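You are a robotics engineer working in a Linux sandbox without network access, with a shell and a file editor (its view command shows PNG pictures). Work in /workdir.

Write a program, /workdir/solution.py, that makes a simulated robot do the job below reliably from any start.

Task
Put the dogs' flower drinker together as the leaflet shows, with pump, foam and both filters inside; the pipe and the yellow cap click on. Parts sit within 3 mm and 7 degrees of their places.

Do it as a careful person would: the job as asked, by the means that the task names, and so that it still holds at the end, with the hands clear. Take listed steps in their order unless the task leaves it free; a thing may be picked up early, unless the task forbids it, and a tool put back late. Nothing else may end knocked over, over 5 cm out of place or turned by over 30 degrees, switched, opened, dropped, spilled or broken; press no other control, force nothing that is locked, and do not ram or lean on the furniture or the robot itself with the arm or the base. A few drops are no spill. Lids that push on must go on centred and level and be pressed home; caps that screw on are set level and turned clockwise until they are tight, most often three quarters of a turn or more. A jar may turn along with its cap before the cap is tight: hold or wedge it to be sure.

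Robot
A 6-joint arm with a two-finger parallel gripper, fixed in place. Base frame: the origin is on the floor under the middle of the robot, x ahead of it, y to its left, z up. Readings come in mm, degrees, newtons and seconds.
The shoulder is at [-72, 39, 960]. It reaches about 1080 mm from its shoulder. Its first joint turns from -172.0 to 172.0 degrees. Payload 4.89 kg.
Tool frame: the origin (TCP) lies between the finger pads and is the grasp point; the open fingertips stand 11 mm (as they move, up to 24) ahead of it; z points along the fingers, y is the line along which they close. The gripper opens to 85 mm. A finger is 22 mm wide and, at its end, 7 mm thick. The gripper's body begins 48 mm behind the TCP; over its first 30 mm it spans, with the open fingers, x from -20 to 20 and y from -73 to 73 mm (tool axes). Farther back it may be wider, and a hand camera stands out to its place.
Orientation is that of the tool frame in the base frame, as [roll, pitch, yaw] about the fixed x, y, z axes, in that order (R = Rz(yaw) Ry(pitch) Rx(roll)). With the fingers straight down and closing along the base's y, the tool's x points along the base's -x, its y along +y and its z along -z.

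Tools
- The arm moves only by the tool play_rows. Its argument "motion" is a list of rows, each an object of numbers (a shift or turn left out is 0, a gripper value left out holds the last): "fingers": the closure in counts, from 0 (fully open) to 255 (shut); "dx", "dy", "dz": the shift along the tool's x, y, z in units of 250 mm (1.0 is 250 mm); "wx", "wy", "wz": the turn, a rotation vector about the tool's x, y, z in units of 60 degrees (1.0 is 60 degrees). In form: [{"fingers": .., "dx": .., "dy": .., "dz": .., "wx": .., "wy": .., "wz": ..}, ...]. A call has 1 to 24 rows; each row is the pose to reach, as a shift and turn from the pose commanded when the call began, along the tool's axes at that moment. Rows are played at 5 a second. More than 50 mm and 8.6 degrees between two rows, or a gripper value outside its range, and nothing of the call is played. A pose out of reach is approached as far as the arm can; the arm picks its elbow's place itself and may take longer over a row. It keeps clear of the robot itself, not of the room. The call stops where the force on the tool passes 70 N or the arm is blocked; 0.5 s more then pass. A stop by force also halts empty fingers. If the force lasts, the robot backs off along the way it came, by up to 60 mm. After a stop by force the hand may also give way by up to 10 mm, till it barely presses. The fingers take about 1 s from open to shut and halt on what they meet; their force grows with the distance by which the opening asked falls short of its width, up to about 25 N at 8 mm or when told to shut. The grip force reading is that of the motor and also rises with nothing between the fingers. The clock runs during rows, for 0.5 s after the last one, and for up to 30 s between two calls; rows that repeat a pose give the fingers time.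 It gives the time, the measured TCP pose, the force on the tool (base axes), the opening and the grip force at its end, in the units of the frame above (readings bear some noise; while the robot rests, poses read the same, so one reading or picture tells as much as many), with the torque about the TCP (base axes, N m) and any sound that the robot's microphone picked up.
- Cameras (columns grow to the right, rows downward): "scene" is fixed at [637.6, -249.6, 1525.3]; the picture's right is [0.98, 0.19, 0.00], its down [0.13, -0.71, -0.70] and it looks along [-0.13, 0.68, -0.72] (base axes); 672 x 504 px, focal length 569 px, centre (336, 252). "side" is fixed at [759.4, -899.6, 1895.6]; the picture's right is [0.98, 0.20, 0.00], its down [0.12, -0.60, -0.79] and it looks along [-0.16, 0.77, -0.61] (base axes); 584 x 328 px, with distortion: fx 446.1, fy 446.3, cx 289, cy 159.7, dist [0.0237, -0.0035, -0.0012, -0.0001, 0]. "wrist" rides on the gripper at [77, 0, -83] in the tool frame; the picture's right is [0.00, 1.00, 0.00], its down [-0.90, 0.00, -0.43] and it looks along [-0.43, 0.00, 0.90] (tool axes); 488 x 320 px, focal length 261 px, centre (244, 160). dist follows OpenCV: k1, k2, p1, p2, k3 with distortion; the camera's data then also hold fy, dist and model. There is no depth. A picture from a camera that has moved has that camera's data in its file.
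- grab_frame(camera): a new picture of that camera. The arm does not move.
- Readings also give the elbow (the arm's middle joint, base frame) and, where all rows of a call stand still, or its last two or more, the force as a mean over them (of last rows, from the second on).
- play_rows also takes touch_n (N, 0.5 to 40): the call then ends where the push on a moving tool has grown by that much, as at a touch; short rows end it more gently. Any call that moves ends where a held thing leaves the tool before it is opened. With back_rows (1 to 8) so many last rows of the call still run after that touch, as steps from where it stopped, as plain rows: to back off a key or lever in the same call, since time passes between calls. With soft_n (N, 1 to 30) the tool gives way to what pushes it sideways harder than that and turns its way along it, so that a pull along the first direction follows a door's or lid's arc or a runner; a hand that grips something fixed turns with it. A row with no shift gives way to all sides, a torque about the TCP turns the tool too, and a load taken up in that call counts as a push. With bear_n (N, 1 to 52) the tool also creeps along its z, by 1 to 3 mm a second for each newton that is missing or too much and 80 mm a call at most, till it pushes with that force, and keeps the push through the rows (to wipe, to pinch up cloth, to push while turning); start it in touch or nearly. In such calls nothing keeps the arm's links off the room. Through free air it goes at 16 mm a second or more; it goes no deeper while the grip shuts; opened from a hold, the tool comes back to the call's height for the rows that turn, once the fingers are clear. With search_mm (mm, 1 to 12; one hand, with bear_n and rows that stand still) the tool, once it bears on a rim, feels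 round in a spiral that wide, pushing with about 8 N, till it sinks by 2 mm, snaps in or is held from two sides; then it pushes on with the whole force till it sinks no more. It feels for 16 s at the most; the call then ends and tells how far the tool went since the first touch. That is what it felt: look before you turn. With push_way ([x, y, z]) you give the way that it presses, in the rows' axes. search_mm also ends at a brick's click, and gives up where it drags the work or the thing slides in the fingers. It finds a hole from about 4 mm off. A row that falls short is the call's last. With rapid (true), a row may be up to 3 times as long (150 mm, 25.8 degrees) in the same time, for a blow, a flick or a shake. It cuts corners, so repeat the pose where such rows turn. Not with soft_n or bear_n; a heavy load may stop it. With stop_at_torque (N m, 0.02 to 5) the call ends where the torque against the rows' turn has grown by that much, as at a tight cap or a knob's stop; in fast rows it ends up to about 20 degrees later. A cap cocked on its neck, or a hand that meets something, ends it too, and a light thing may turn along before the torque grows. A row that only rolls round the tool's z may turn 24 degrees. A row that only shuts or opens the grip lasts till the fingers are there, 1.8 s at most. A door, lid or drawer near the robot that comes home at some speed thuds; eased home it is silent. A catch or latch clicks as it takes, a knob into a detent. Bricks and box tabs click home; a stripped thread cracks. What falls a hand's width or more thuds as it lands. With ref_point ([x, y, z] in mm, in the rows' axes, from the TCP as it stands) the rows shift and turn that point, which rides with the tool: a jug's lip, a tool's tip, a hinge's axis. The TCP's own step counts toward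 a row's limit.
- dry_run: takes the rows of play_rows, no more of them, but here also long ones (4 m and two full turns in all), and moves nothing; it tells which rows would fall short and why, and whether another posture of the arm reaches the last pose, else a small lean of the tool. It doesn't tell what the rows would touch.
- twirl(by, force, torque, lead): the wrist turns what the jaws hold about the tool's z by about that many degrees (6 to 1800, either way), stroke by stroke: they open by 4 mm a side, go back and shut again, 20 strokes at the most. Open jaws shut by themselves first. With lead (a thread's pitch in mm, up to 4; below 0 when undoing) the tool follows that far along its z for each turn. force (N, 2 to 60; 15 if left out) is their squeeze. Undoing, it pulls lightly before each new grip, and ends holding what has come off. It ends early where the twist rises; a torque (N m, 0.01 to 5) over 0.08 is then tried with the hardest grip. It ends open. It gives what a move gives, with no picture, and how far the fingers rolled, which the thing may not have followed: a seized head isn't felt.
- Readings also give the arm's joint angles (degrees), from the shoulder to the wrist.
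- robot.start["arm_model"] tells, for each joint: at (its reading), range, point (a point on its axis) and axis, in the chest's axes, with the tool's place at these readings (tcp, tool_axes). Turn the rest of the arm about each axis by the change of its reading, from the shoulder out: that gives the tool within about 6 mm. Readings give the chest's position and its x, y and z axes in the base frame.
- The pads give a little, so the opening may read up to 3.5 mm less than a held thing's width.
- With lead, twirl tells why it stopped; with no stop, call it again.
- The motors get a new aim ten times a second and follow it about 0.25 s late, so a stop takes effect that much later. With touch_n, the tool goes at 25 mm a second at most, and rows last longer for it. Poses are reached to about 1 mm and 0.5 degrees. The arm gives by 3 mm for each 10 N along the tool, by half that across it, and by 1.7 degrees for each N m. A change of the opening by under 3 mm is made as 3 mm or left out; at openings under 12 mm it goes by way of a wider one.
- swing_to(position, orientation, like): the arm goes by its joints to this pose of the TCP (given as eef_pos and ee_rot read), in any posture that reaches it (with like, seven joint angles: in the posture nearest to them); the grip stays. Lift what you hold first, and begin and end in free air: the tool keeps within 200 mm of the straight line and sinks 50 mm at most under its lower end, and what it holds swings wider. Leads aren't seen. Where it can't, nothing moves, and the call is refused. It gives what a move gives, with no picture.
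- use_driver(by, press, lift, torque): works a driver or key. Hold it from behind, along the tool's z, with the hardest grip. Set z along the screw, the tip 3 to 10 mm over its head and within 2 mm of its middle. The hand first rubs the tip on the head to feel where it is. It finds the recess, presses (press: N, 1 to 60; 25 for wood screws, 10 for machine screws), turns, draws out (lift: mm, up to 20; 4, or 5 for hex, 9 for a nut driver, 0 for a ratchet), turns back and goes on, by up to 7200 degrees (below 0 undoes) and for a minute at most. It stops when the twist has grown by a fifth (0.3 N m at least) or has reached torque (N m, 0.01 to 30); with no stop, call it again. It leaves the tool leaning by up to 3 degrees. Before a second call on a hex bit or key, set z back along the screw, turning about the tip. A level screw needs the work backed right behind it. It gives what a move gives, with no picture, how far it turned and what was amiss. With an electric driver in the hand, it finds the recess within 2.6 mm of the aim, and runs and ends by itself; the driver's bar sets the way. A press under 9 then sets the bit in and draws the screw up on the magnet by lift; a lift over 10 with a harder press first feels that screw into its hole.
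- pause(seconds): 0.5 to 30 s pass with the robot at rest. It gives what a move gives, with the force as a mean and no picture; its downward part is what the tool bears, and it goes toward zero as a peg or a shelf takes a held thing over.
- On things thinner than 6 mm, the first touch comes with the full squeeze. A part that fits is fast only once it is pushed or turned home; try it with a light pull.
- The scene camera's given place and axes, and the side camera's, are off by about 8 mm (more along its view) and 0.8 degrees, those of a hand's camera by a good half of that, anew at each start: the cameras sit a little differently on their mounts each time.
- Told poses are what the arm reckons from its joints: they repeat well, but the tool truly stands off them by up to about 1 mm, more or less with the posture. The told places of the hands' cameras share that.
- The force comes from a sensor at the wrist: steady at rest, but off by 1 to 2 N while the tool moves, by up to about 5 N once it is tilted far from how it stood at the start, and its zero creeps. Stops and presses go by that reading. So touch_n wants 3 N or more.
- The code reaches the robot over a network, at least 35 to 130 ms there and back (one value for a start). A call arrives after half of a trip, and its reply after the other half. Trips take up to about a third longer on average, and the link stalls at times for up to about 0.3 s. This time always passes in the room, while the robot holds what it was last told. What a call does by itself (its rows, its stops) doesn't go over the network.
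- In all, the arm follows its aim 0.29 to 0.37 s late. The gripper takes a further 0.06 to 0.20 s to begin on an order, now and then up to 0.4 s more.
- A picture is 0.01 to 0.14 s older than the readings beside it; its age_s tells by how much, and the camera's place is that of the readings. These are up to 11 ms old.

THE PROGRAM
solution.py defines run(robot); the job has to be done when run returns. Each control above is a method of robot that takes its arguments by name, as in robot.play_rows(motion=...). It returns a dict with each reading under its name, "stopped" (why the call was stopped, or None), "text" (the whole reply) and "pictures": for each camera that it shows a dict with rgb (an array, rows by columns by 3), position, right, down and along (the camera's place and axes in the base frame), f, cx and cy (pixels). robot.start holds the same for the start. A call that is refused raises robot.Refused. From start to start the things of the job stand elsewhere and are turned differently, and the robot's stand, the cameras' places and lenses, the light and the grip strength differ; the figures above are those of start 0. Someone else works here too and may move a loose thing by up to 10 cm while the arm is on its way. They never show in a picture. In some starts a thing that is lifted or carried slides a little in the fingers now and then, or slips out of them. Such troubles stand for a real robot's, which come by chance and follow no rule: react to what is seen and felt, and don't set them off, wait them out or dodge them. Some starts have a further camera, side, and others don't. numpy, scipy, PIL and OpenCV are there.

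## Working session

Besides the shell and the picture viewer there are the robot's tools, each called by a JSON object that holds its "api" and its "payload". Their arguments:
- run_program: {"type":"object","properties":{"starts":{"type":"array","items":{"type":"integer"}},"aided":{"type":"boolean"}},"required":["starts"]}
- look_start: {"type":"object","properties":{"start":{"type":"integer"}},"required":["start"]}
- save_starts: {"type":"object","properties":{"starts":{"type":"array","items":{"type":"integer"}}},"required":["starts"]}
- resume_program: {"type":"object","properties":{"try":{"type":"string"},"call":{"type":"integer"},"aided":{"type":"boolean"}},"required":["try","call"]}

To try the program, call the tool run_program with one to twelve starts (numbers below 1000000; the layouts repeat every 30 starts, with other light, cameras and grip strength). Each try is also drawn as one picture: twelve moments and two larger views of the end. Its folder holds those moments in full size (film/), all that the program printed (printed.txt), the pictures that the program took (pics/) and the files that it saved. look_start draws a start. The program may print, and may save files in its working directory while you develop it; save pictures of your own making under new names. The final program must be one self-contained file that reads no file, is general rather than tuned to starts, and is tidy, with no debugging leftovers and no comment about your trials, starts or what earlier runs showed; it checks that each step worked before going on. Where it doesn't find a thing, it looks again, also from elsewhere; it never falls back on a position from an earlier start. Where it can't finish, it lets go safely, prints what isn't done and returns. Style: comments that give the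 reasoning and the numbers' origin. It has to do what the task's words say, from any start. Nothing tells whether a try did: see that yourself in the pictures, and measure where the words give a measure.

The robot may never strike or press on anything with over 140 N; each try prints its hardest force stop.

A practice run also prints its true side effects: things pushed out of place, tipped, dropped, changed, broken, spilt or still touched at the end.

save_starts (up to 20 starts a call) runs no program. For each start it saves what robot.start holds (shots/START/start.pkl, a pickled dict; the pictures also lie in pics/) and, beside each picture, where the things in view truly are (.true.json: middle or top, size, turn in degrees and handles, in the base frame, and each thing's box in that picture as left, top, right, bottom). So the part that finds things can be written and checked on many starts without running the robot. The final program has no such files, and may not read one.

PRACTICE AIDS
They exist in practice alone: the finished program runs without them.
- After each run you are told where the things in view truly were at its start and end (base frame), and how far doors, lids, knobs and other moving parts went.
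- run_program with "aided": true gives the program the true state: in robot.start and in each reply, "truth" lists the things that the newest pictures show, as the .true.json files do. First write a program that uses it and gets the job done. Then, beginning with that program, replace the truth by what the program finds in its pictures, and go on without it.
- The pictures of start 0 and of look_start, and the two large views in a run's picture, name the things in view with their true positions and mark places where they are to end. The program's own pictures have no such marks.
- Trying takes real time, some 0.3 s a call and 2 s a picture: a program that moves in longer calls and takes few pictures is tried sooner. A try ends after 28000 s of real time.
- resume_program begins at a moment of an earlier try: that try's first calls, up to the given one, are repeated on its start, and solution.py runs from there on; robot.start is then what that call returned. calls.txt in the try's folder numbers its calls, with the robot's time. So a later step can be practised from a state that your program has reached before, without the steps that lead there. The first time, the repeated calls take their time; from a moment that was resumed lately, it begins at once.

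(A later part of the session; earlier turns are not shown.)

```bash
cd /workdir && cat src/50_arm.py && cat dev/tail.py && cat dev/rp.py
```

```text
# ------------------------------------------------------------------------------------------------
# The arm
# ------------------------------------------------------------------------------------------------

class Failed(Exception):
    """A step did not work out; the text says why."""


class Kinematics:
    """The arm as robot.start describes it, to tell beforehand which poses it reaches."""

    def __init__(self, start):
        model = start["arm_model"]
        self.used = [i for i, axis in enumerate(model["axis"]) if np.any(axis)]
        chest = pose(start["chest position"])
        chest[:3, :3] = np.transpose(start["chest axes"])
        self.home = np.array(model["at"])[self.used]
        self.limits = np.array(model["range"])[self.used]
        self.points = apply(chest, np.array(model["point"])[self.used])
        self.axes = np.array(model["axis"])[self.used] @ chest[:3, :3].T
        tool = pose(model["tcp"])
        tool[:3, :3] = np.transpose(model["tool_axes"])
        self.tool = chest @ tool
        # The model is good to 6 mm, and near the stretched elbow that is worth many degrees.
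        self.margin = np.array([3, 3, 18, 3, 3, 4])

    def azimuth(self, point):
        return bearing(point - self.points[0])

    def outward(self, point, radius):
        """How far a point lies outside a circle round the first joint, as a vector."""
        return (np.linalg.norm((point - self.points[0])[:2]) - radius) * towards(self.azimuth(point))

    def forward(self, q):
        """The tool's pose, and each joint's point and axis."""
        turns = Rotation.from_rotvec(self.axes * (q - self.home)[:, None], degrees=True).as_matrix()
        R, t, points, axes = np.eye(3), np.zeros(3), [], []
        for turn, point, axis in zip(turns, self.points, self.axes):
            points.append(R @ point + t)
            axes.append(R @ axis)
            R, t = R @ turn, t + R @ (point - turn @ point)
        T = np.eye(4)
        T[:3, :3], T[:3, 3] = R @ self.tool[:3, :3], apply(self.tool, (0, 0, 0)) @ R.T + t
        return T, np.array(points), np.array(axes)

    def solve(self, T):
        """The joint angles for a tool pose in the posture of the start, or None."""
        q = self.home.copy()
        q[0] += wrap(self.azimuth(T[:3, 3]) - self.azimuth(self.tool[:3, 3]))
        q[5] += q[0] - self.home[0] - hand_angles(T)[0] + hand_angles(self.tool)[0]
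        for _ in range(30):
            now, points, axes = self.forward(q)
            turn = Rotation.from_matrix(T[:3, :3] @ now[:3, :3].T).as_rotvec()
            error = np.r_[(T[:3, 3] - now[:3, 3]) / 300, turn]
            if np.abs(error).max() < 1e-3:
                q[5] = wrap(q[5])
                inside = (q > self.limits[:, 0] + self.margin) & (q < self.limits[:, 1] - self.margin)
                return q if inside.all() else None
            J = np.c_[np.cross(axes, now[:3, 3] - points) / 300, axes].T
            step = np.degrees(np.linalg.solve(J.T @ J + 1e-3 * np.eye(6), J.T @ error))
            q += step / max(1, np.abs(step).max() / 25)
        return None


OPEN = 85.0
LENS = np.array([77.0, 0.0, -83.0])         # the hand camera's place in the tool frame
SIGHT = np.array([-0.43, 0.0, 0.903])       # and the way it looks


def counts(opening):
    """The finger order for an opening, from the openings read at these orders."""
    return float(np.interp(opening, (0, 1.5, 18.0, 35.3, 52.4, 68.5, 85.2), (255, 247, 200, 150, 100, 50, 0)))


class Arm:
    def __init__(self, robot):
        self.robot, self.kinematics = robot, Kinematics(robot.start)
        self.heard = ""
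        self.note(robot.start)

    def note(self, reply, expected=None):
        roll, pitch, yaw = reply["ee_rot"]
        self.T = self.aim = pose(reply["eef_pos"], yaw, pitch, roll)
        self.joints = np.array(reply["joint angles"])[self.kinematics.used]
        self.opening, self.lift = reply["gripper_width"], reply["contact_force"][2]
        self.holds = reply["grasp_force"] > 3       # empty fingers read 0, the soft foam 8 N, hard things 30 N
        self.heard += str(reply.get("heard", ""))
        if expected is not None and not reply["stopped"]:
            # Rows count from the commanded pose, of which the arm leaves up to a quarter degree undone.
            turn = to_twist(inverse(self.T) @ expected)[3:]
            self.aim = self.T @ from_twist(np.r_[0, 0, 0, turn * min(1, 0.27 / (np.linalg.norm(turn) + 1e-9))])
        return reply.get("stopped")

    def reaches(self, T, solids):
        """Whether the arm gets there, with the housings of its wrist joints (radius 60 mm) free."""
        q = self.kinematics.solve(T)
        if q is None:
            return False
        housings = np.vstack([self.kinematics.forward(q)[1][3:5], apply(T, (0, 0, -242))])
        return clearance(housings, solids, 80) >= 80

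    def play(self, poses, opening=None, **options):
        """Goes through the poses; returns why it was stopped, or None."""
        for first in range(0, len(poses), 24):
            batch = poses[first:first + 24]
            rows = [dict(zip(("dx", "dy", "dz", "wx", "wy", "wz"),
                             (to_twist(inverse(self.aim) @ T) / (250, 250, 250, 60, 60, 60)).tolist()))
                    for T in batch]
            if opening is not None:
                rows[0]["fingers"] = counts(opening)
            try:
                stopped = self.note(self.robot.play_rows(motion=rows, **options), batch[-1])
            except self.robot.Refused as refusal:
                raise Failed(f"the arm refused a move ({refusal})") from refusal
            if stopped:
                return stopped
        return None

    def line(self, A, B, step=40.0):
        """Poses from A to B. The hand turns the way that keeps the last joint within its range."""
        ends = []
        for T in (A, B):
            angles, q = hand_angles(T), self.kinematics.solve(T)
            q = self.joints if q is None else q
            angles[0] += 360 * round((q[0] - q[5] - angles[0]) / 360)
            ends.append(np.r_[T[:3, 3], angles])
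        change = ends[1] - ends[0]
        count = int(max(np.linalg.norm(change[:3]) / step, np.abs(change[3:]).sum() / 7.5)) + 1
        return [hand(v[:3], *v[3:]) for v in ends[0] + np.arange(1, count + 1)[:, None] / count * change]

    def move(self, poses, opening=None, **options):
        """A move that is meant to meet nothing."""
        stopped = self.play(poses, opening, **options)
        if stopped:
            raise Failed(f"a move was {stopped}")

    def rise(self, height):
        self.move(self.line(self.aim, raised(self.aim, height), 12))

    def lower(self, goal, force):
        """Goes toward a pose until the tool meets something with that force."""
        return self.play(self.line(self.aim, goal, 5), touch_n=force)

    def press(self, force, seconds, **options):
        """Pushes straight down, then eases off again: the arm yields half a millimetre for each newton."""
        idle, down = self.lift, self.T[:3, :3].T @ (0, 0, -1)
        self.play([self.aim] * round(5 * seconds), bear_n=force, push_way=down.tolist(), **options)
        for _ in range(3):
            if self.lift > idle + 3:
                self.play([raised(self.aim, 0.35 * (self.lift - idle))] * 2)

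    def grip(self, opening):
        self.play([self.aim] * 2, opening)

    def travel(self, goal, solids, load=np.empty((0, 3)), opening=None):
        """Goes to a pose just high enough to clear everything, so that a load that slips falls only a little."""
        points = np.vstack([finger_points(round(self.opening))[::7], finger_points(opening or 0)[::7], BODY, load])
        start, step = self.aim, 22 if len(load) else 32
        low = min(start[2, 3], goal[2, 3])
        # The second route leads by half the arm's reach, where it can turn the hand any way.
        inward = [shifted(T, -self.kinematics.outward(T[:3, 3], 600)) for T in (start, goal)]
        for corners in ([start, goal], [start, *inward, goal]):
            way = [start] + [T for A, B in itertools.pairwise(corners) for T in self.line(A, B, step)]
            # A move that ends downward ends true sideways.
            least = [start[2, 3]] + [low] * (len(way) - 2) + [goal[2, 3] + 6]
            heights = np.array([self.headroom(T, z, points, solids) for T, z in zip(way, least)])
            apart = abs(np.subtract.outer(range(len(way)), range(len(way))))
            heights = (heights - step * (apart - 1).clip(0)).max(1)     # ramps instead of steps
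            way = [raised(T, z - T[2, 3]) for T, z in zip(way, heights)]
            if all(self.reaches(T, solids) for T in way[1:]):
                if heights[0] > start[2, 3] + 1:
                    self.move(self.line(start, way[0], step / 2))
                return self.move(way[1:] + self.line(way[-1], goal, 22), opening)
        raise Failed("there is no free way")

    def headroom(self, T, least, points, solids):
        """The lowest height at which the hand may pass a place; the arm cuts corners by up to 15 mm."""
        passes = [raised(T, z - T[2, 3]) for z in least + np.arange(0, 400, 8)]
        free = [T for T in itertools.dropwhile(lambda T: clearance(apply(T, points), solids) < 18, passes)] or passes[-1:]
        return next((T for T in free[::3] if self.reaches(T, solids)), free[0])[2, 3]


# ---- development only ----
import pickle, time, traceback, os
np.set_printoptions(suppress=True, precision=1, linewidth=200)
_NAMES = {'drinker pump': PUMP, 'filter foam': FOAM, 'filter pan': PAN, 'charcoal filter': FILTER, 'drinking deck': DECK, 'daisy ring': RING, 'riser pipe': PIPE, 'spout cap': CAP, 'drinker parts tray': TRAY, 'drinker basin': BASIN}
_R = None
_OUT = []
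_print = print
def print(*a, **k):
    _OUT.append('[%d] !! ' % _R.n + ' '.join(map(str, a))); _print('[%d]' % _R.n, *a, **k)
def debug(what, part, s, *more):
    out = '[%d] %s %s' % (_R.n, what, part.shape.name if part else '')
    if s is not None and s.T is not None:
        out += ' m%.2f s%.2f c%.2f v%.2f' % (s.merit, s.support, s.colour, s.share)
        if part is not None:
            c = apply(s.T, part.shape.middle); out += ' at %s' % c
            ts = [t for t in _R.truth or [] if _NAMES.get(t['name']) is part.shape]
            if ts:
                t = min(ts, key=lambda t: np.linalg.norm(c - t['centre'])); out += ' err %s tilt %d/%.0f' % (c - t['centre'], t['tilt'], tilt(s.T))
    _OUT.append(' '.join(map(str, (out, *more))))
def _pack(r):
    r = dict(r)
    if r.get('pictures'):
        r['pictures'] = {k: dict(v, rgb=cv2.imencode('.png', np.asarray(v['rgb']))[1]) for k, v in r['pictures'].items()}
    return r
_P_DROP = 0.035
_ONLY = None
def _inject(s, name, k):
    import sys
    if not _P_DROP or name != 'play_rows' or type(s.r).__name__ == 'Fake': return False
    f, names, part = sys._getframe(), [], None
    while f:
        names.append(f.f_code.co_name)
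        if f.f_code.co_name == 'put': part = f.f_locals.get('part')
        f = f.f_back
    rows = k['motion']
    if 'fingers' in rows[0]: s.fingers = rows[0]['fingers']
    if 'rng' not in s.__dict__: s.rng = np.random.default_rng(int(abs(np.asarray(s.start['pictures']['scene']['rgb'], float).sum())) + _SEED); s.drops = {}
    if part is None or 'recover' in names or 'release' in names or 'press' in names or 'refind_drinker' in names or s.drops.get(id(part), 0) >= 1: return False
    if _ONLY and part.shape.name not in _ONLY: return False
    hit = np.flatnonzero(s.rng.random(len(rows)) < _P_DROP * (0.4 if 'touch_n' in k else 1))
    if not len(hit): return False
    i = int(hit[0]); s.drops[id(part)] = s.drops.get(id(part), 0) + 1
    rows = rows[:i + 3]
    rows += [dict(rows[-1]) for _ in range(min(2, 24 - len(rows)))]
    rows[i]['fingers'] = max(0, s.fingers - 70); k['motion'] = rows
    _OUT.append('[%d] ======== INJECT %s row %d of %s' % (s.n, part.shape.name, i, 'lower' if 'touch_n' in k else 'travel' if 'travel' in names else 'other'))
    return True
_SEED = 0
class _Logger:
    def __init__(s, robot):
        s.r, s.start, s.Refused, s.n = robot, robot.start, robot.Refused, 0
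        s.log, s.truth = [('start', {}, _pack(robot.start))], robot.start.get('truth')
    def __getattr__(s, name):
        def call(**k):
            s.n += 1
            inject = _inject(s, name, k)
            try: r = getattr(s.r, name)(**k)
            except s.Refused as e:
                s.log.append((name, k, {'refused': str(e)})); raise
            if inject: r = dict(r, stopped='INJECTED: the held thing left the tool')
            s.log.append((name, k, _pack(r)))
            if r.get('stopped') and 'as much as was asked' not in r['stopped'] and 'it sank' not in r['stopped'] or r.get('heard') and r['heard'] != 'snap': _OUT.append('[%d] >> %s | %s' % (s.n, (r.get('stopped') or '')[:60], r.get('heard')))
            if r.get('truth') and name == 'grab_frame': s.truth = r['truth']
            return r
        return call
_run = run
def run(robot):
    global _R
    _R = _Logger(robot); t = time.process_time()
    try: _run(_R)
    except Exception: print(traceback.format_exc()[-700:])
    print('cpu %.0f calls %d' % (time.process_time() - t, _R.n))
    open('debug.txt', 'w').write('\n'.join(_OUT) + '\n')
    pickle.dump(_R.log, open('log.pkl', 'wb'))
"""offline replay: from rp import *; g=replay('runs/007_start16')"""
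import pickle,sys,glob,cv2,numpy as np
sys.path[:0]=['dev','.']
from mont import mont
class End(BaseException): pass
def unpack(r):
    r=dict(r)
    if r.get('pictures'): r['pictures']={k:dict(v,rgb=cv2.imdecode(v['rgb'],1)) for k,v in r['pictures'].items()}
    return r
def getlog(d): return pickle.load(open(glob.glob('runs/'+d+'/log.pkl')[0],'rb'))
class Fake:
    offline=True
    class Refused(Exception): pass
    def __init__(s,d,stop=None): s.L=getlog(d); s.start=unpack(s.L[0][2]); s.i=0; s.stop=stop or len(s.L)
    def __getattr__(s,name):
        def call(**k):
            s.i+=1
            if s.i>=s.stop: raise End('end')
            n,kk,r=s.L[s.i]
            if n!=name: raise End('diverged at %d: %s vs %s'%(s.i,name,n))
            if 'refused' in r: raise s.Refused(r['refused'])
            return unpack(r)
        return call
def source(d=None):
    return ''.join(open(f).read() for f in sorted(glob.glob('src/*.py'))+['dev/tail.py']) if d is None else open(glob.glob('runs/'+d+'/solution.py')[0]).read()
def replay(d,stop=None,quiet=False,own=False,tail=12):
    g={'__name__':'sol'}; src=source(d if own else None); open('/tmp/sol.py','w').write(src); exec(compile(src,'/tmp/sol.py','exec'),g)
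    if quiet: g['debug']=lambda *a:None
    g['_R']=g['_Logger'](Fake(d,stop)); loc={}
    try: g['_run'](g['_R'])
    except BaseException as e:
        print('->',repr(e)); tb=e.__traceback__
        if not isinstance(e,(End,g['Failed'])): import traceback; traceback.print_exc()
        while tb: loc.update(tb.tb_frame.f_locals if tb.tb_frame.f_code.co_name not in('call','replay') else {}); tb=tb.tb_next
    if not quiet: print('\n'.join(g['_OUT'][-tail:]))
    g['print']=print
    return {**g,**loc}
def draw(pic,items,size=500,box=None):
    U=[pic.edges_of(sh,T)[1] for sh,T in items]; u=np.vstack(U) if U else np.zeros((0,2))
    lo,hi=(u.min(0)-12,u.max(0)+12) if box is None and len(u) else (np.zeros(2),pic.extent)
    k=size/(hi-lo).max()
    im=cv2.warpAffine(pic.rgb[...,::-1].copy(),np.array([[k,0,-k*lo[0]],[0,k,-k*lo[1]]],float),tuple(((hi-lo)*k).astype(int)),flags=cv2.INTER_CUBIC).clip(0,255).astype(np.uint8)
    for u,c in zip(U,[(0,0,255),(0,255,255),(255,0,255),(0,255,0)]*9):
        for a in (u-lo)*k: cv2.circle(im,tuple((a*16).astype(int)),14,c,-1,cv2.LINE_AA,4)
    return im
np.set_printoptions(suppress=True,precision=1,linewidth=200)
def show(d,rng):
    L=getlog(d)
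    for i in rng:
        n,k,r=L[i]
        if n=='grab_frame': print(i,n); continue
        print(i,len(k.get('motion',[])),k['motion'][0].get('fingers') if 'motion' in k else n,{a:b for a,b in k.items() if a not in('motion','push_way')},np.array(r['eef_pos']),np.array(r['contact_force']),'w',r['gripper_width'],'g',r['grasp_force'],'t',r['time_s'],(r['stopped'] or '')[:60],r.get('heard') or '')
def wrist(d,i): return unpack(getlog(d)[i][2])['pictures']['wrist']['rgb'][...,::-1].copy()
def marks(g,p,shape,T,solids=(),scale=2):
    im=cv2.resize(p.rgb[...,::-1].astype(np.uint8),None,fx=scale,fy=scale,interpolation=cv2.INTER_CUBIC)
    m=g['match'](p,shape,T,solids,1.5)
    if m:
        for a,f in zip(p.project(g['apply'](T,m['points'])),m['found']): cv2.circle(im,tuple(((a+.5)*scale).astype(int)),2,(0,255,0) if f else (0,0,255),-1)
    return im
```

```bash
cd /workdir && cat src/10_geometry.py src/20_shapes.py
```

```text
import contextlib
import functools
import itertools

import cv2
import numpy as np
from scipy.ndimage import gaussian_filter1d
from scipy.spatial.transform import Rotation


# ------------------------------------------------------------------------------------------------
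# Poses are 4 x 4 matrices; lengths are in mm and angles in degrees.
# ------------------------------------------------------------------------------------------------

def pose(xyz=(0, 0, 0), yaw=0.0, pitch=0.0, roll=0.0):
    T = np.eye(4)
    T[:3, :3] = Rotation.from_euler("xyz", (roll, pitch, yaw), degrees=True).as_matrix()
    T[:3, 3] = xyz
    return T


def inverse(T):
    return np.linalg.inv(T)


def apply(T, points):
    return np.asarray(points, float) @ T[:3, :3].T + T[:3, 3]


def shifted(T, by):
    """The pose moved along the base's axes."""
    T = T.copy()
    T[:3, 3] += by
    return T


def raised(T, height):
    return shifted(T, (0, 0, height))


def from_twist(twist):
    """A pose from a shift and a rotation vector."""
    T = np.eye(4)
    T[:3, :3] = Rotation.from_rotvec(twist[3:], degrees=True).as_matrix()
    T[:3, 3] = twist[:3]
    return T


def to_twist(T):
    return np.r_[T[:3, 3], Rotation.from_matrix(T[:3, :3]).as_rotvec(degrees=True)]


def gap(A, B):
    """Distance and angle between two poses."""
    twist = to_twist(inverse(A) @ B)
    return np.linalg.norm(twist[:3]), np.linalg.norm(twist[3:])


def wrap(angle, period=360.0):
    return (angle + period / 2) % period - period / 2


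def bearing(vector):
    return np.degrees(np.arctan2(vector[1], vector[0]))


def towards(angle):
    return np.array([np.cos(np.radians(angle)), np.sin(np.radians(angle)), 0.0])


def tilt(T):
    return np.degrees(np.arccos(np.clip(T[2, 2], -1, 1)))


FINGERS_DOWN = pose(pitch=180)


def hand(xyz, heading, lean=0.0, roll=0.0):
    """A tool pose. The hand camera looks along `heading`; `lean` swings the fingers that way."""
    return pose(xyz, heading, -lean, roll) @ FINGERS_DOWN


def hand_angles(T):
    """Heading, lean and roll of a tool pose."""
    roll, pitch, yaw = Rotation.from_matrix((T @ FINGERS_DOWN)[:3, :3]).as_euler("xyz", degrees=True)
    return np.array([yaw, -pitch, roll])


# ------------------------------------------------------------------------------------------------
# Shapes. Each thing is a set of edges, which the cameras fit, and of convex solids, which hide
# edges and stand in the hand's way. The sizes are measured on the parts. A thing's origin lies
# in the middle of its underside, and its x runs along the basin's length.
# ------------------------------------------------------------------------------------------------

CLEAR, FAINT = 1.0, 0.25    # how surely an edge shows: outlines always, creases in some light only


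def stroke(a, b, trust=CLEAR, lighter=0, spacing=3.0):
    """Rows of point, tangent, trust and lighter side (+1 left, seen from above; 0 either)."""
    a, b = np.array(a, float), np.array(b, float)
    length = np.linalg.norm(b - a)
    count = max(2, round(length / spacing))
    along = (np.arange(count)[:, None] + 1.0) / (count + 1)
    return np.c_[a + (b - a) * along, np.tile([*(b - a) / length, trust, lighter], (count, 1))]


def arc(radius, z, trust=CLEAR, lighter=0, centre=(0, 0), span=(0, 360), count=24):
    t = np.radians(span[0] + (span[1] - span[0]) * (np.arange(count) + 0.5) / count)
    return np.c_[centre[0] + radius * np.cos(t), centre[1] + radius * np.sin(t), np.full(count, z),
                 -np.sin(t), np.cos(t), np.tile([0, trust, lighter], (count, 1))]


CORNERS = np.array([(1, 1), (-1, 1), (-1, -1), (1, -1)])


def oblong(a, b, z, trust=CLEAR, lighter=0, x=0.0, corner=0.0, spacing=3.0):
    """A level rectangle of half sides a and b, counter-clockwise, so its left is its inside."""
    rows = []
    for i, (start, end) in enumerate(zip(CORNERS, np.roll(CORNERS, -1, 0))):
        inset = (end - start) / 2 * corner
        rows.append(stroke([*start * (a, b) + inset + (x, 0), z], [*end * (a, b) - inset + (x, 0), z],
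                           trust, lighter, spacing))
        if corner:
            centre = start * (a - corner, b - corner) + (x, 0)
            rows.append(arc(corner, z, trust, lighter, centre, (90 * i, 90 * i + 90), 3))
    return np.vstack(rows)


def box_edges(a, b, z0, z1):
    """The twelve edges of a box; those of its underside lie in its shadow."""
    return [oblong(a, b, z1), oblong(a, b, z0, 0.4)] + [stroke([*c, z0], [*c, z1]) for c in CORNERS * (a, b)]


def solid(planes):
    """A convex solid is a table of 18 planes (outward normal and offset), filled up by repeats."""
    return np.resize(planes, (18, 4)).astype(float)


def block(x0, x1, y0, y1, z0, z1, cuts=()):
    return solid([*np.c_[np.vstack([np.eye(3), -np.eye(3)]), [x1, y1, z1, -x0, -y0, -z0]], *cuts])


def slab(a, b, z0, z1, corner):
    return block(-a, a, -b, b, z0, z1, [(*c / np.sqrt(2), 0, (a + b) / np.sqrt(2) - 0.46 * corner) for c in CORNERS])


def post(radius, z0, z1, x=0.0, y=0.0):
    t = np.arange(16) * np.pi / 8
    sides = np.c_[np.cos(t), np.sin(t), 0 * t, radius * np.cos(np.pi / 16) + x * np.cos(t) + y * np.sin(t)]
    return solid([*sides, (0, 0, 1, z1), (0, 0, -1, -z0)])


def walls(a, b, thick, z0, z1):
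    """Four walls round an opening of half sides a and b."""
    A, B = a + thick, b + thick
    return [block(a, A, -B, B, z0, z1), block(-A, -a, -B, B, z0, z1),
            block(-a, a, b, B, z0, z1), block(-a, a, -B, -b, z0, z1)]


def placed_solids(solids, T):
    """The solids of a thing at pose T, in the frame that T is given in."""
    return list(np.asarray(solids) @ np.block([[T[:3, :3].T, (T[:3, 3] @ T[:3, :3])[:, None]], [0, 0, 0, 1]]))


def within(points, solids, distance):
    """Those solids that may come within a distance of the box round the points."""
    table, low, high = np.reshape(solids, (-1, 18, 4)), points.min(0), points.max(0)
    apart = table[..., :3] @ (low + high) / 2 - abs(table[..., :3]) @ (high - low) / 2 - table[..., 3]
    return table[apart.max(1) < distance]


def hidden(points, eye, solids):
    """Which points a solid hides from the eye; solids shrink by 0.3 mm, so as to show their own edges."""
    table = within(np.vstack([points, eye]), solids, 0)
    normals = table[..., :3].reshape(-1, 3).T
    room, rate = table[..., 3].ravel() - 0.3 - points @ normals, (eye - points) @ normals
    t = room / np.where(rate == 0, 1e-9, rate)
    enters, leaves = (v.reshape(len(points), -1, 18) for v in (np.where(rate < 0, t, 0), np.where(rate >= 0, t, 1)))
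    return (enters.max(2).clip(0) < leaves.min(2).clip(None, 1)).any(1)


def clearance(points, solids, enough=30.0):
    """The least distance of the points from the solids, at least, and up to `enough`; below 0 inside one."""
    return min(((s[:, :3] @ points.T - s[:, 3:]).max(0).min() for s in within(points, solids, enough)), default=enough)


class Shape:
    def __init__(self, name, colour, size, core, symmetry, edges, solids, barrels=(), rests=(), flips=False, tint=0.7):
        self.name, self.colour, self.solids = name, colour, solids
        self.pure_colour = "pure black" if colour == "black" else colour    # away from its blurred edges
        self.size = np.array(size, float)
        self.middle = np.array([0, 0, size[2] / 2])
        self.reach = np.linalg.norm(self.size) / 2
        self.core = core            # a ring of this radius round the middle shows the thing's colour,
        self.tint = tint            # at least over this share
        self.symmetry = symmetry    # it looks the same after this turn; 0 if it is round
        turns = [pose(yaw=yaw) for yaw in range(0, 360, symmetry or 1)]
        self.likes = np.array(turns + [turn @ pose((0, 0, size[2]), roll=180) for turn in turns if flips])
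        self.edges = np.vstack(edges)
        self.barrels = barrels      # round walls (radius, z0, z1, x, trust), whose outline follows the eye
        self.points = np.vstack([self.edges[:, :3], self.edges[:, :3] * (1, 1, 0)])
        # The ways it can lie on a floor, each given by pitch and roll; the handiest comes first.
        self.rests = [self.grounded(pose(pitch=pitch, roll=roll)) for pitch, roll in rests or [(0, 0)]]

    def grounded(self, T):
        """Turned like T, with the middle over the origin and the lowest point at height 0."""
        T = shifted(T, -apply(T, self.middle))
        return raised(T, -apply(T, self.points)[:, 2].min())

    def outline(self, eye):
        """The edges that face an eye, given in the shape's own frame."""
        rows = [self.edges]
        for radius, z0, z1, x, trust in self.barrels:
            way = eye[:2] - (x, 0)
            half = np.degrees(np.arccos(min(1.0, radius / max(np.linalg.norm(way), 1e-6))))
            for angle in (bearing(way) + half, bearing(way) - half):
                foot = radius * towards(angle) + (x, 0, 0)
                rows.append(stroke(foot + (0, 0, z0), foot + (0, 0, z1), trust, spacing=2.0))
        rows = np.vstack(rows)
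        rows = rows[~hidden(rows[:, :3], eye, self.solids)]
        if self.colour == "black":      # black on black hardly shows
            rows[hidden(rows[:, :3], 2 * rows[:, :3] - eye, self.solids), 6] = FAINT
        return rows


def petal_tips():
    tip = arc(7.25, 10.7, centre=(22.2, 0), span=(-80, 80), count=7)
    turns = [pose(yaw=45 * k) for k in range(8)]
    return [np.c_[apply(T, tip[:, :3]), apply(T, tip[:, 3:6]), tip[:, 6:]] for T in turns]


def deck_slots():
    """Both sides of each of the ten dark slots."""
    return [stroke((x - 19 * way, y - 0.9 * way, 4.4), (x + 19 * way, y - 0.9 * way, 4.4), CLEAR, -1, 9)
            for x in (-54, 54) for y in range(-20, 21, 10) for way in (1, -1)]


BOX_RESTS = [(0, 0), (90, 0), (0, 90)]


def foam(width):
    """The foam narrows evenly in a grip."""
    return Shape("foam", "blue", (40, width, 30), 9, 180, box_edges(20, width / 2, 0, 30),
                 [block(-20, 20, -width / 2, width / 2, 0, 30)], rests=BOX_RESTS, flips=True)


FLOOR, FRAME_TOP, RIM = 8.0, 17.0, 62.0     # the basin's floor, the white frame on it, its rim
PUMP_X, FOAM_X, FILTER_X = -8.0, -57.7, 50.2    # middles of the pockets
TRAY_FLOOR, TRAY_RIM = 4.0, 12.0

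# The lamps glare on the basin's floor, so less of it looks teal.
BASIN = Shape("basin", "teal", (180, 130, 62), 50, 360,
              [oblong(90, 65, RIM, corner=16, spacing=7), oblong(82.4, 57.4, RIM, lighter=-1, spacing=7),
               oblong(82.4, 57.4, FLOOR, FAINT, spacing=14), oblong(51.5, 22.3, FRAME_TOP, lighter=1, x=-30.7, spacing=5),
               oblong(24.5, 18.5, FRAME_TOP, lighter=-1, x=PUMP_X, spacing=5),
               oblong(20.5, 18.5, FRAME_TOP, lighter=-1, x=FOAM_X, spacing=5)],
              walls(82.4, 57.4, 7.6, 0, RIM) + [block(-83, 83, -58, 58, 0, FLOOR)], tint=0.4)
PUMP = Shape("pump", "black", (48, 36, 30), 9, 360,
             box_edges(24, 18, 0, 30) + [arc(3.4, 40, centre=(8, 0), count=12)],
             [block(-24, 24, -18, 18, 0, 30), post(4.3, 29, 38, 8)], [(4.3, 30, 38, 8, CLEAR)],
             rests=BOX_RESTS + [(-90, 0), (0, -90), (196, 0)])
FOAM = foam(36)
PIPE = Shape("pipe", "green", (21, 21, 80), 2, 0,
             [arc(10.4, 0), arc(10.4, 12, FAINT), arc(7, 72, FAINT, count=16), arc(3, 80, count=8)],
             [post(10.4, 0, 12), post(7, 0, 72), post(4.5, 0, 77)],
             [(10.4, 0, 12, 0, CLEAR), (7, 12, 72, 0, CLEAR), (4.5, 72, 77, 0, CLEAR)],
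             rests=[(93.2, 0), (0, 0)])     # it lies on its collar and its far end
PAN = Shape("pan", "white", (180, 130, 33), 25, 180,
            [oblong(90, 65, 20.2, corner=16, spacing=7), arc(16, 33.6, FAINT), arc(7.4, 33.6)]
            + [oblong(20.7, 25.7, 20.2, 0.5, x=x, spacing=5) for x in (-FILTER_X, FILTER_X)],
            [post(16, 19, 33.5), block(-29.5, 29.5, -65, 65, 8, 20), block(-78, 78, 25.7, 65, 8, 20),
             block(-78, 78, -65, -25.7, 8, 20), block(70.9, 90, -53, 53, 8, 20),
             block(-90, -70.9, -53, 53, 8, 20), block(-82, 82, -57, 57, 0, 6)],
            [(16, 20, 33, 0, FAINT)])
FILTER = Shape("filter", "black", (40, 50, 14), 11, 180,
               box_edges(19.7, 24.7, 1.2, 13.3), [block(-19.7, 19.7, -24.7, 24.7, 1.2, 13.3)],
               rests=BOX_RESTS, flips=True)
# A filter in its pocket ends flush and is as dark as the gap round it: only the pocket's outline shows.
FLUSH_FILTER = Shape("filter", "black", FILTER.size, 11, 180, [oblong(20.7, 25.7, 14.2)], FILTER.solids)
DECK = Shape("deck", "steel", (180, 130, 22), 35, 180,
             [oblong(90, 64.9, 4, corner=16, spacing=7), arc(22, 22.4, FAINT), arc(7.4, 22.4)] + deck_slots(),
             [slab(90, 65, 0, 4, 16), post(22, 0, 22)], [(22, 4, 22, 0, FAINT)])
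RING = Shape("daisy", "white", (58, 58, 14), 16, 45,
             [arc(12, 14, FAINT), arc(7.3, 14), arc(7.3, 0)] + petal_tips(), [post(12, 0, 14), post(29, 0, 10)],
             rests=[(0, 0), (-67.5, 90), (180, 0)])     # on edge, it stands on two petals
CAP = Shape("cap", "yellow", (23, 23, 17), 4, 0,
            [arc(11.6, 0.4, 0.5), arc(11.6, 10.4), arc(9.1, 15.5), arc(7.3, 0, 0.5)],
            [post(11.6, 0, 10.4), post(9.1, 0, 15.5)], [(11.6, 0, 10.4, 0, CLEAR)],
            rests=[(0, 0), (90, 0), (180, 0)])
TRAY = Shape("tray", "brown", (280, 310, 12), 120, 180,
             [oblong(139, 153, TRAY_RIM, lighter=-1, corner=7, spacing=12)],
             walls(136, 151, 4, 0, TRAY_RIM) + [block(-138, 138, -153, 153, 0, TRAY_FLOOR)])
PEG = post(4, 0, 16, 91, -90)       # stands in the tray that holds the pipe
# An A3 board that leans back by 27 degrees; the solid takes in its stand.
LEAFLET = Shape("leaflet", "white", (135, 420, 265), 40, 360,
                [stroke((-67, y, 0), (67, y, 265), spacing=12) for y in (-210, 210)]
                + [stroke((x, -210, z), (x, 210, z), spacing=12) for x, z in ((-67, 0), (67, 265))],
                [block(-67, 130, -210, 210, 0, 265, [(-0.892, 0, 0.451, 60)])])


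def tip_ahead(opening):
    """How far the fingertips stand ahead of the TCP: they swing on 57 mm links, 11 to 24.5 mm."""
    return np.sqrt(57.15 ** 2 - (opening / 2 - 5) ** 2) - 32.5


def finger_solids(opening):
    """What hides things from the hand camera, in the tool frame: two fingers and their links."""
    tip, half = tip_ahead(opening), opening / 2
    return [block(-12.5, 12.5, half - 1, half + 10, tip - 40, tip + 1.5),
            block(-12.5, 12.5, -half - 10, 1 - half, tip - 40, tip + 1.5),
            block(-9, 9, half, half + 20, tip - 40, tip - 8), block(-9, 9, -half - 20, -half, tip - 40, tip - 8),
            block(-21, 21, half, 80, -120, tip - 37), block(-21, 21, -80, -half, -120, tip - 37),
            block(-21, 21, -80, 80, -120, -46)]


def skin(x0, x1, y0, y1, z0, z1, spacing):
    """Points on the faces of a box."""
    axes = [np.linspace(a, b, int(np.ceil((b - a) / spacing)) + 1) for a, b in ((x0, x1), (y0, y1), (z0, z1))]
    points = np.stack(np.meshgrid(*axes), -1).reshape(-1, 3)
    return points[((points == (x0, y0, z0)) | (points == (x1, y1, z1))).any(1)]


@functools.cache
def finger_points(opening):
    """Both fingers, which thicken toward their links."""
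    tip, half = tip_ahead(opening), opening / 2
    one = np.vstack([skin(-11, 11, half, half + 7.5, tip - 12, tip, 4),
                     skin(-11, 11, half, half + 14, tip - 28, tip - 18, 6),
                     skin(-14, 14, half, half + 24, tip - 42, tip - 35, 7),
                     skin(-18, 18, half, half + 31, -48, max(-47, tip - 50), 8)])
    return np.vstack([one, one * (1, -1, 1)])


# The gripper's body, the wrist behind it and the camera.
BODY = np.vstack([skin(-20, 20, -73, 73, -78, -48, 13), skin(-54, 54, -54, 54, -200, -88, 19),
                  skin(50, 105, -35, 35, -110, -65, 18)])
```

```bash
cd /workdir && cat src/30_vision.py
```

```text
# ------------------------------------------------------------------------------------------------
# Seeing: colour tells where a thing may be, and its edges tell exactly where it is.
# ------------------------------------------------------------------------------------------------

class Camera:
    """What is learnt about a camera at this start."""

    def __init__(self):
        self.correction = np.eye(4)     # from its told place to its true one
        self.gain = np.ones(3)          # evens out its brightness and colour cast


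class Picture:
    def __init__(self, data, camera, fingers=()):
        self.camera, self.fingers = camera, list(fingers)
        self.rgb = np.asarray(data["rgb"], np.float32)
        # The told centre counts from the picture's corner, array indices from a pixel's middle.
        self.f, self.centre = data["f"], np.array([data["cx"], data["cy"]]) - 0.5
        if "dist" in data:
            K = np.array([[self.f, 0, self.centre[0]], [0, data.get("fy", self.f), self.centre[1]], [0, 0, 1]])
            self.rgb = cv2.undistort(self.rgb, K, np.asarray(data["dist"], float))
        self.soft = cv2.GaussianBlur(self.rgb, (0, 0), 1.0)
        self.extent = np.array(self.rgb.shape[1::-1])
        self.told = pose(data["position"])
        self.told[:3, :3] = Rotation.from_matrix(np.c_[data["right"], data["down"], data["along"]]).as_matrix()
        self._edge_distance, self._masks = None, {}

    @property
    def place(self):
        return self.told @ self.camera.correction

    def project(self, points):
        place = self.place
        q = (points - place[:3, 3]) @ place[:3, :3]
        return q[..., :2] / np.maximum(q[..., 2:], 1.0) * self.f + self.centre

    def inside(self, pixels, border=3):
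        return ((pixels >= border) & (pixels < self.extent - 1 - border)).all(-1)

    def index(self, pixels):
        """Row and column of the nearest pixel."""
        whole = np.rint(pixels).clip(0, self.extent - 1).astype(int)
        return whole[..., 1], whole[..., 0]

    def colours(self, points):
        return self.soft[self.index(self.project(points))] * self.camera.gain

    def shows(self, colour, pixels):
        if colour not in self._masks:
            self._masks[colour] = has_colour(colour, self.soft * self.camera.gain)
        return self._masks[colour][self.index(pixels)]

    def covers(self, solids, pixels):
        """Which pixels look at one of the solids."""
        far = 3000 * np.c_[(pixels - self.centre) / self.f, np.ones(len(pixels))]
        return hidden(apply(self.place, far), self.place[:3, 3], solids)

    def inward(self, shape, T, pixels, normals):
        """For edge pixels, steps of a pixel and a half toward the shape's middle."""
        return 1.5 * normals * np.sign(((self.project(apply(T, shape.middle)) - pixels) * normals).sum(1))[:, None]

    def pixel_size(self, point):
        return np.linalg.norm(point - self.place[:3, 3]) / self.f

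    def edge_distance(self):
        """For each of eight edge directions, every pixel's distance from such an edge."""
        if self._edge_distance is None:
            dx, dy = cv2.Sobel(self.soft, -1, 1, 0), cv2.Sobel(self.soft, -1, 0, 1)
            best = (dx * dx + dy * dy).argmax(2)[..., None]
            dx, dy = (np.take_along_axis(d, best, 2)[..., 0] for d in (dx, dy))
            # Sobel gives eight times the slope; grain stays under 2.5 grey levels a pixel.
            edge = cv2.Canny(dx.astype(np.int16), dy.astype(np.int16), 20, 36, L2gradient=True) > 0
            angle = np.degrees(np.arctan2(dy, dx))
            self._edge_distance = np.array([
                cv2.distanceTransform((~edge | (abs(wrap(angle - 22.5 * k, 180)) > 24)).astype(np.uint8),
                                      cv2.DIST_L2, 3) for k in range(8)])
        return self._edge_distance

    def edges_of(self, shape, T, solids=()):
        """The shape's edge rows that this picture shows, with their pixels and left normals."""
        eye = self.place[:3, 3]
        rows = shape.outline(apply(inverse(T), eye))
        points = apply(T, rows[:, :3])
        pixels = self.project(points)
        along = self.project(points + 0.1 * rows[:, 3:6] @ T[:3, :3].T) - pixels
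        normals = along[:, ::-1] * (1, -1) / (np.linalg.norm(along, axis=1, keepdims=True) + 1e-9)
        shown = self.inside(pixels) & ~hidden(points, eye, self.fingers + list(solids))
        share = rows[shown, 6].sum() / max(rows[:, 6].sum(), 1e-6)
        return rows[shown], pixels[shown], normals[shown], share

    def nearest_edges(self, pixels, normals, lighter, reach, colour, inward):
        """How far along each normal the likeliest edge lies (pixels), and its slope.

        An edge that has the thing's colour on its inner side is likelier to be the thing's own."""
        steps = np.arange(-reach - 2, reach + 2.01, 0.25)
        line = pixels[:, None] + steps[:, None] * normals[:, None]
        profile = 0
        for aside in (-1, 0, 1):
            at = (line + aside * (normals[:, ::-1] * (1, -1))[:, None]).astype(np.float32)
            profile += cv2.remap(self.rgb, at[..., 0], at[..., 1], cv2.INTER_CUBIC, borderMode=cv2.BORDER_REPLICATE)
        rise = gaussian_filter1d(profile / 3, 2.0, axis=1, order=1) * 4
        slope = np.linalg.norm(rise, axis=2)
        before, here, after = slope[:, :-2], slope[:, 1:-1], slope[:, 2:]
        peak = (here > before) & (here >= after) & (abs(steps[1:-1]) <= reach)
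        peak &= rise[:, 1:-1, 0] * lighter[:, None] >= 0     # red parts white from teal best
        own = self.shows(colour, line[:, 1:-1] + 1.3 * inward[:, None]) | (lighter != 0)[:, None]
        merit = peak * np.minimum(here, 30) * np.exp(-(steps[1:-1] / reach) ** 2) * np.where(own, 1, 0.15)
        at = np.arange(len(pixels)), merit.argmax(1)
        a, b, c = before[at], here[at], after[at]
        offset = steps[1:-1][at[1]] + 0.125 * ((a - c) / np.minimum(a - 2 * b + c, -1e-6)).clip(-1, 1)
        return offset, b * (merit[at] > 0)


def has_colour(name, rgb):
    """Loose tests on ratios of red, green and blue, which shade leaves alone."""
    r, g, b = np.moveaxis(np.log(rgb + 6.0), -1, 0)
    grey = (abs(r - b) < 0.2) & (abs(g - (r + b) / 2) < 0.1)
    return {"teal": (g - r > 0.1) & (b - r > 0.1) & (b - g < 0.25),
            "blue": (b - r > 0.2) & (b - g > 0.12),
            "green": (g - r > 0.15) & (g - b > 0.25),
            "yellow": (g - b > 0.45) & (r - g > -0.05),
            "brown": (r - b > 0.15) & (r - g > 0.05),
            "black": grey & (g < np.log(140)),
            "pure black": grey & (r - b < 0.1) & (g < np.log(125)),     # the table stays beige in the shade
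            "white": grey & (g > np.log(70)),
            "steel": grey}[name]


class Sighting:
    """A fitted pose; the shares of its edges that are in view, were found there, and have its colour."""

    def __init__(self, T=None, share=0.0, support=0.0, colour=0.0):
        self.T, self.share, self.support, self.colour = T, share, support, colour
        self.merit = support * min(1.0, colour) * min(1.0, share / 0.75)


def best_of(sightings):
    return max(sightings, key=lambda s: s.merit, default=Sighting())


# How far a thing may be from a guess of its pose: shifts (mm) and turns (degrees) about x, y, z.
LEVEL = np.array([20, 20, 0.02, 0.01, 0.01, 10])    # on a floor whose height is known
ROUGH = np.array([20, 20, 3, 1, 1, 10])             # on the table or in a tray
LEANING = np.array([20, 20, 3, 3, 3, 10])           # or on a tray's rim
LOOSE = np.array([20, 20, 10, 10, 10, 10])          # or anyhow
MOUNT = np.array([6, 6, 6, 0.6, 0.6, 0.6])          # the task's figures for a camera's mount


def match(picture, shape, T, solids, reach):
    """Pairs edge points of the shape with the picture's edges near them."""
    rows, pixels, normals, share = picture.edges_of(shape, T, solids)
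    if len(rows) < 6:
        return None
    inward = picture.inward(shape, T, pixels, normals)
    offset, slope = picture.nearest_edges(pixels, normals, rows[:, 7], reach, shape.colour, inward)
    return dict(picture=picture, points=rows[:, :3], targets=pixels + offset[:, None] * normals, normals=normals,
                weights=np.sqrt(rows[:, 6]) * ((slope - 2.5) / 12).clip(0, 1), trust=rows[:, 6], share=share,
                found=(abs(offset) < 0.8) & (slope > 4),
                coloured=picture.shows(shape.colour, pixels + inward))


def adjust(matches, T, guess, spread, frame, scale, camera=None):
    """Robust Gauss-Newton steps for the pose (and the camera's mount) that puts the points on their edges."""
    back = inverse(frame)
    for _ in range(4):
        offsets = [to_twist(back @ T @ inverse(guess) @ frame)] + ([to_twist(camera.correction)] if camera else [])
        firmness = 1 / (np.r_[spread, MOUNT] if camera else spread) ** 2
        H, pull = np.diag(firmness), firmness * np.concatenate(offsets)
        for m in matches:
            picture, normals, place = m["picture"], m["normals"], m["picture"].place
            points = apply(T, m["points"])
            q = apply(inverse(place), points)
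            miss = ((picture.project(points) - m["targets"]) * normals).sum(1)
            g = np.c_[normals, -(normals * q[:, :2]).sum(1) / q[:, 2]] * picture.f / q[:, 2:]
            h = g @ place[:3, :3].T @ frame[:3, :3]
            J = np.c_[h, np.radians(np.cross(apply(back, points), h))]
            if camera:
                J = np.c_[J, -g, -np.radians(np.cross(q, g))]
            w = m["weights"] / (1 + (miss / scale) ** 2)
            H, pull = H + (J.T * w) @ J, pull + (J.T * w) @ miss
        step = -np.linalg.solve(H, pull)
        T = frame @ from_twist(step[:6]) @ back @ T
        if camera:
            camera.correction = camera.correction @ from_twist(step[6:])
    return T


def fit(shape, guess, pictures, spread=LEVEL, solids=(), reaches=(3, 2, 1.5), frame=None, camera=None, T=None):
    """Draws a shape from a guess onto the pictures' edges; `spread` is meant in the axes of `frame`."""
    frame = pose(apply(guess, shape.middle)) if frame is None else frame
    T = guess if T is None else T
    for reach in (*reaches, None):
        matches = [m for m in (match(p, shape, T, solids, reach or 1.5) for p in pictures) if m]
        if not matches:
            return Sighting(T)
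        if reach:
            T = adjust(matches, T, guess, spread, frame, reach / 3, camera)
    trust, found, colour = (np.concatenate([m[key] for m in matches]) for key in ("trust", "found", "coloured"))
    return Sighting(T, max(m["share"] for m in matches), trust @ found / trust.sum(), colour.mean() / shape.tint)


def track(shape, place, pictures, solids):
    """Fits a thing that stands on the table, and may have been pushed by some 15 mm and 10 degrees."""
    def near(T, spread):
        return fit(shape, place, pictures, spread, solids, (4, 3, 2, 1.5), T=T)

    best = near(place, LEVEL)
    if best.support < 0.85 and best.share > 0.3:
        pushes = itertools.product((0, -7, 7, -14, 14), (0, -7, 7, -14, 14), (0, -4, 4, -8, 8))
        pushed = max((near(place @ pose((x, y, 0), yaw), LEVEL) for x, y, yaw in pushes), key=lambda s: s.support)
        best = pushed if pushed.support > best.support + 0.08 else best
    # In a grazing view, the millimetre by which the arm is off its told pose already shows.
    return best if best.support > 0.7 else max(best, near(best.T, ROUGH), key=lambda s: s.support)


def coloured(picture, shape, middles):
    """For places of the shape's middle: the share of its core that has its colour."""
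    ring = shape.core * np.array([towards(a) for a in range(0, 360, 45)])
    pixels = picture.project(np.asarray(middles)[..., None, :] + ring)
    return (picture.shows(shape.pure_colour, pixels) & picture.inside(pixels, 0)).mean(-1)


def candidates(picture, shape, rest, radius, solids=(), swing=180, count=6):
    """Poses worth a fit: the pose `rest`, moved by up to `radius` and turned about the upright."""
    middle = apply(rest, shape.middle)
    step = max(1.3 * picture.pixel_size(middle), shape.reach / 35)
    axis = np.arange(-radius, radius + 1e-6, step)
    shifts = np.stack(np.meshgrid(axis, axis, [0.0]), -1).reshape(-1, 3)
    shifts = shifts[np.linalg.norm(shifts, axis=1) <= radius]
    shifts = shifts[coloured(picture, shape, middle + shifts) >= 0.85 * shape.tint]
    period = shape.symmetry if tilt(rest) < 5 else 360
    turn_step = np.degrees(1.4 * step / shape.reach)
    yaws = np.arange(-1, 1, turn_step / min(swing, period / 2)) * min(swing, period / 2) if period else [0]
    distance, found = picture.edge_distance(), []
    # Within a tile the same edges show, and run the same way.
    tile_of = np.rint(shifts[:, :2] / max(100, 1.5 * shape.reach)) @ (1, 1000)
    for tile in np.unique(tile_of):
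        near = shifts[tile_of == tile]
        centre = near.mean(0)
        slack = step / picture.pixel_size(middle + centre)
        for yaw in yaws:
            T = pose(middle + centre, yaw) @ pose(-middle) @ rest
            rows, here, normals, share = picture.edges_of(shape, T, solids)
            if share < 0.3:
                continue
            way = np.rint(np.degrees(np.arctan2(normals[:, 1], normals[:, 0])) / 22.5).astype(int) % 8
            points, inward, best = apply(T, rows[:, :3]), picture.inward(shape, T, here, normals), near - centre
            for points_tried, kept in ((14, 25), (90, 2)):      # a few points weed out most places
                few = np.unique(np.linspace(0, len(rows) - 1, points_tried).astype(int))
                pixels = picture.project(points[few] + best[:, None])
                merit = np.exp(-0.5 * (distance[(way[few], *picture.index(pixels))] / slack) ** 2) @ rows[few, 6]
                merit *= picture.shows(shape.colour, pixels + inward[few]).mean(1) / rows[few, 6].sum()
                order = np.argsort(-merit)[:kept]
                best, merit = best[order], merit[order]
            found += [(m, shifted(T, shift)) for m, shift in zip(merit, best)]
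    chosen = []
    for merit, T in sorted(found, key=lambda pair: -pair[0]):
        if merit < 0.25 * shape.tint or len(chosen) == count:
            break
        if all(mismatch(shape, T, other) > 2.5 * step for other in chosen):
            chosen.append(T)
    return chosen


def aligned(shape, T, like):
    """Of all the poses that look like T, the one that is turned least against `like`."""
    R = T[:3, :3].T @ like[:3, :3]
    yaw = np.degrees(np.arctan2(R[1, 0] - R[0, 1], R[0, 0] + R[1, 1]))
    return T @ pose(yaw=yaw - wrap(yaw, shape.symmetry) if shape.symmetry else yaw)


def mismatch(shape, A, B):
    """About how far the shape's farthest point moves between two poses."""
    B = aligned(shape, B, A)
    return np.linalg.norm(apply(A, shape.middle) - apply(B, shape.middle)) + np.radians(gap(A, B)[1]) * shape.reach


def label_contrast(picture, T):
    """How much lighter the brightest spots are where a pump at T bears its white "5V" than its top."""
    def lightness(x0, x1):
        grid = np.stack(np.meshgrid(np.linspace(x0, x1, 12), np.linspace(-5, 5, 7), [30.0]), -1).reshape(-1, 3)
        return picture.rgb[picture.index(picture.project(apply(T, grid)))].mean(1)
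    return (np.percentile(lightness(-19, -3), 85) + 10) / (np.median(lightness(-22, 22)) + 10)


def detect(picture, shape, rest, radius, solids=(), spread=LEVEL, swing=180, count=6):
    """All sightings of a shape within `radius` of the pose `rest`."""
    return [fit(shape, T, [picture], spread, solids, (4, 2.5, 1.5))
            for T in candidates(picture, shape, rest, radius, solids, swing, count)]
```

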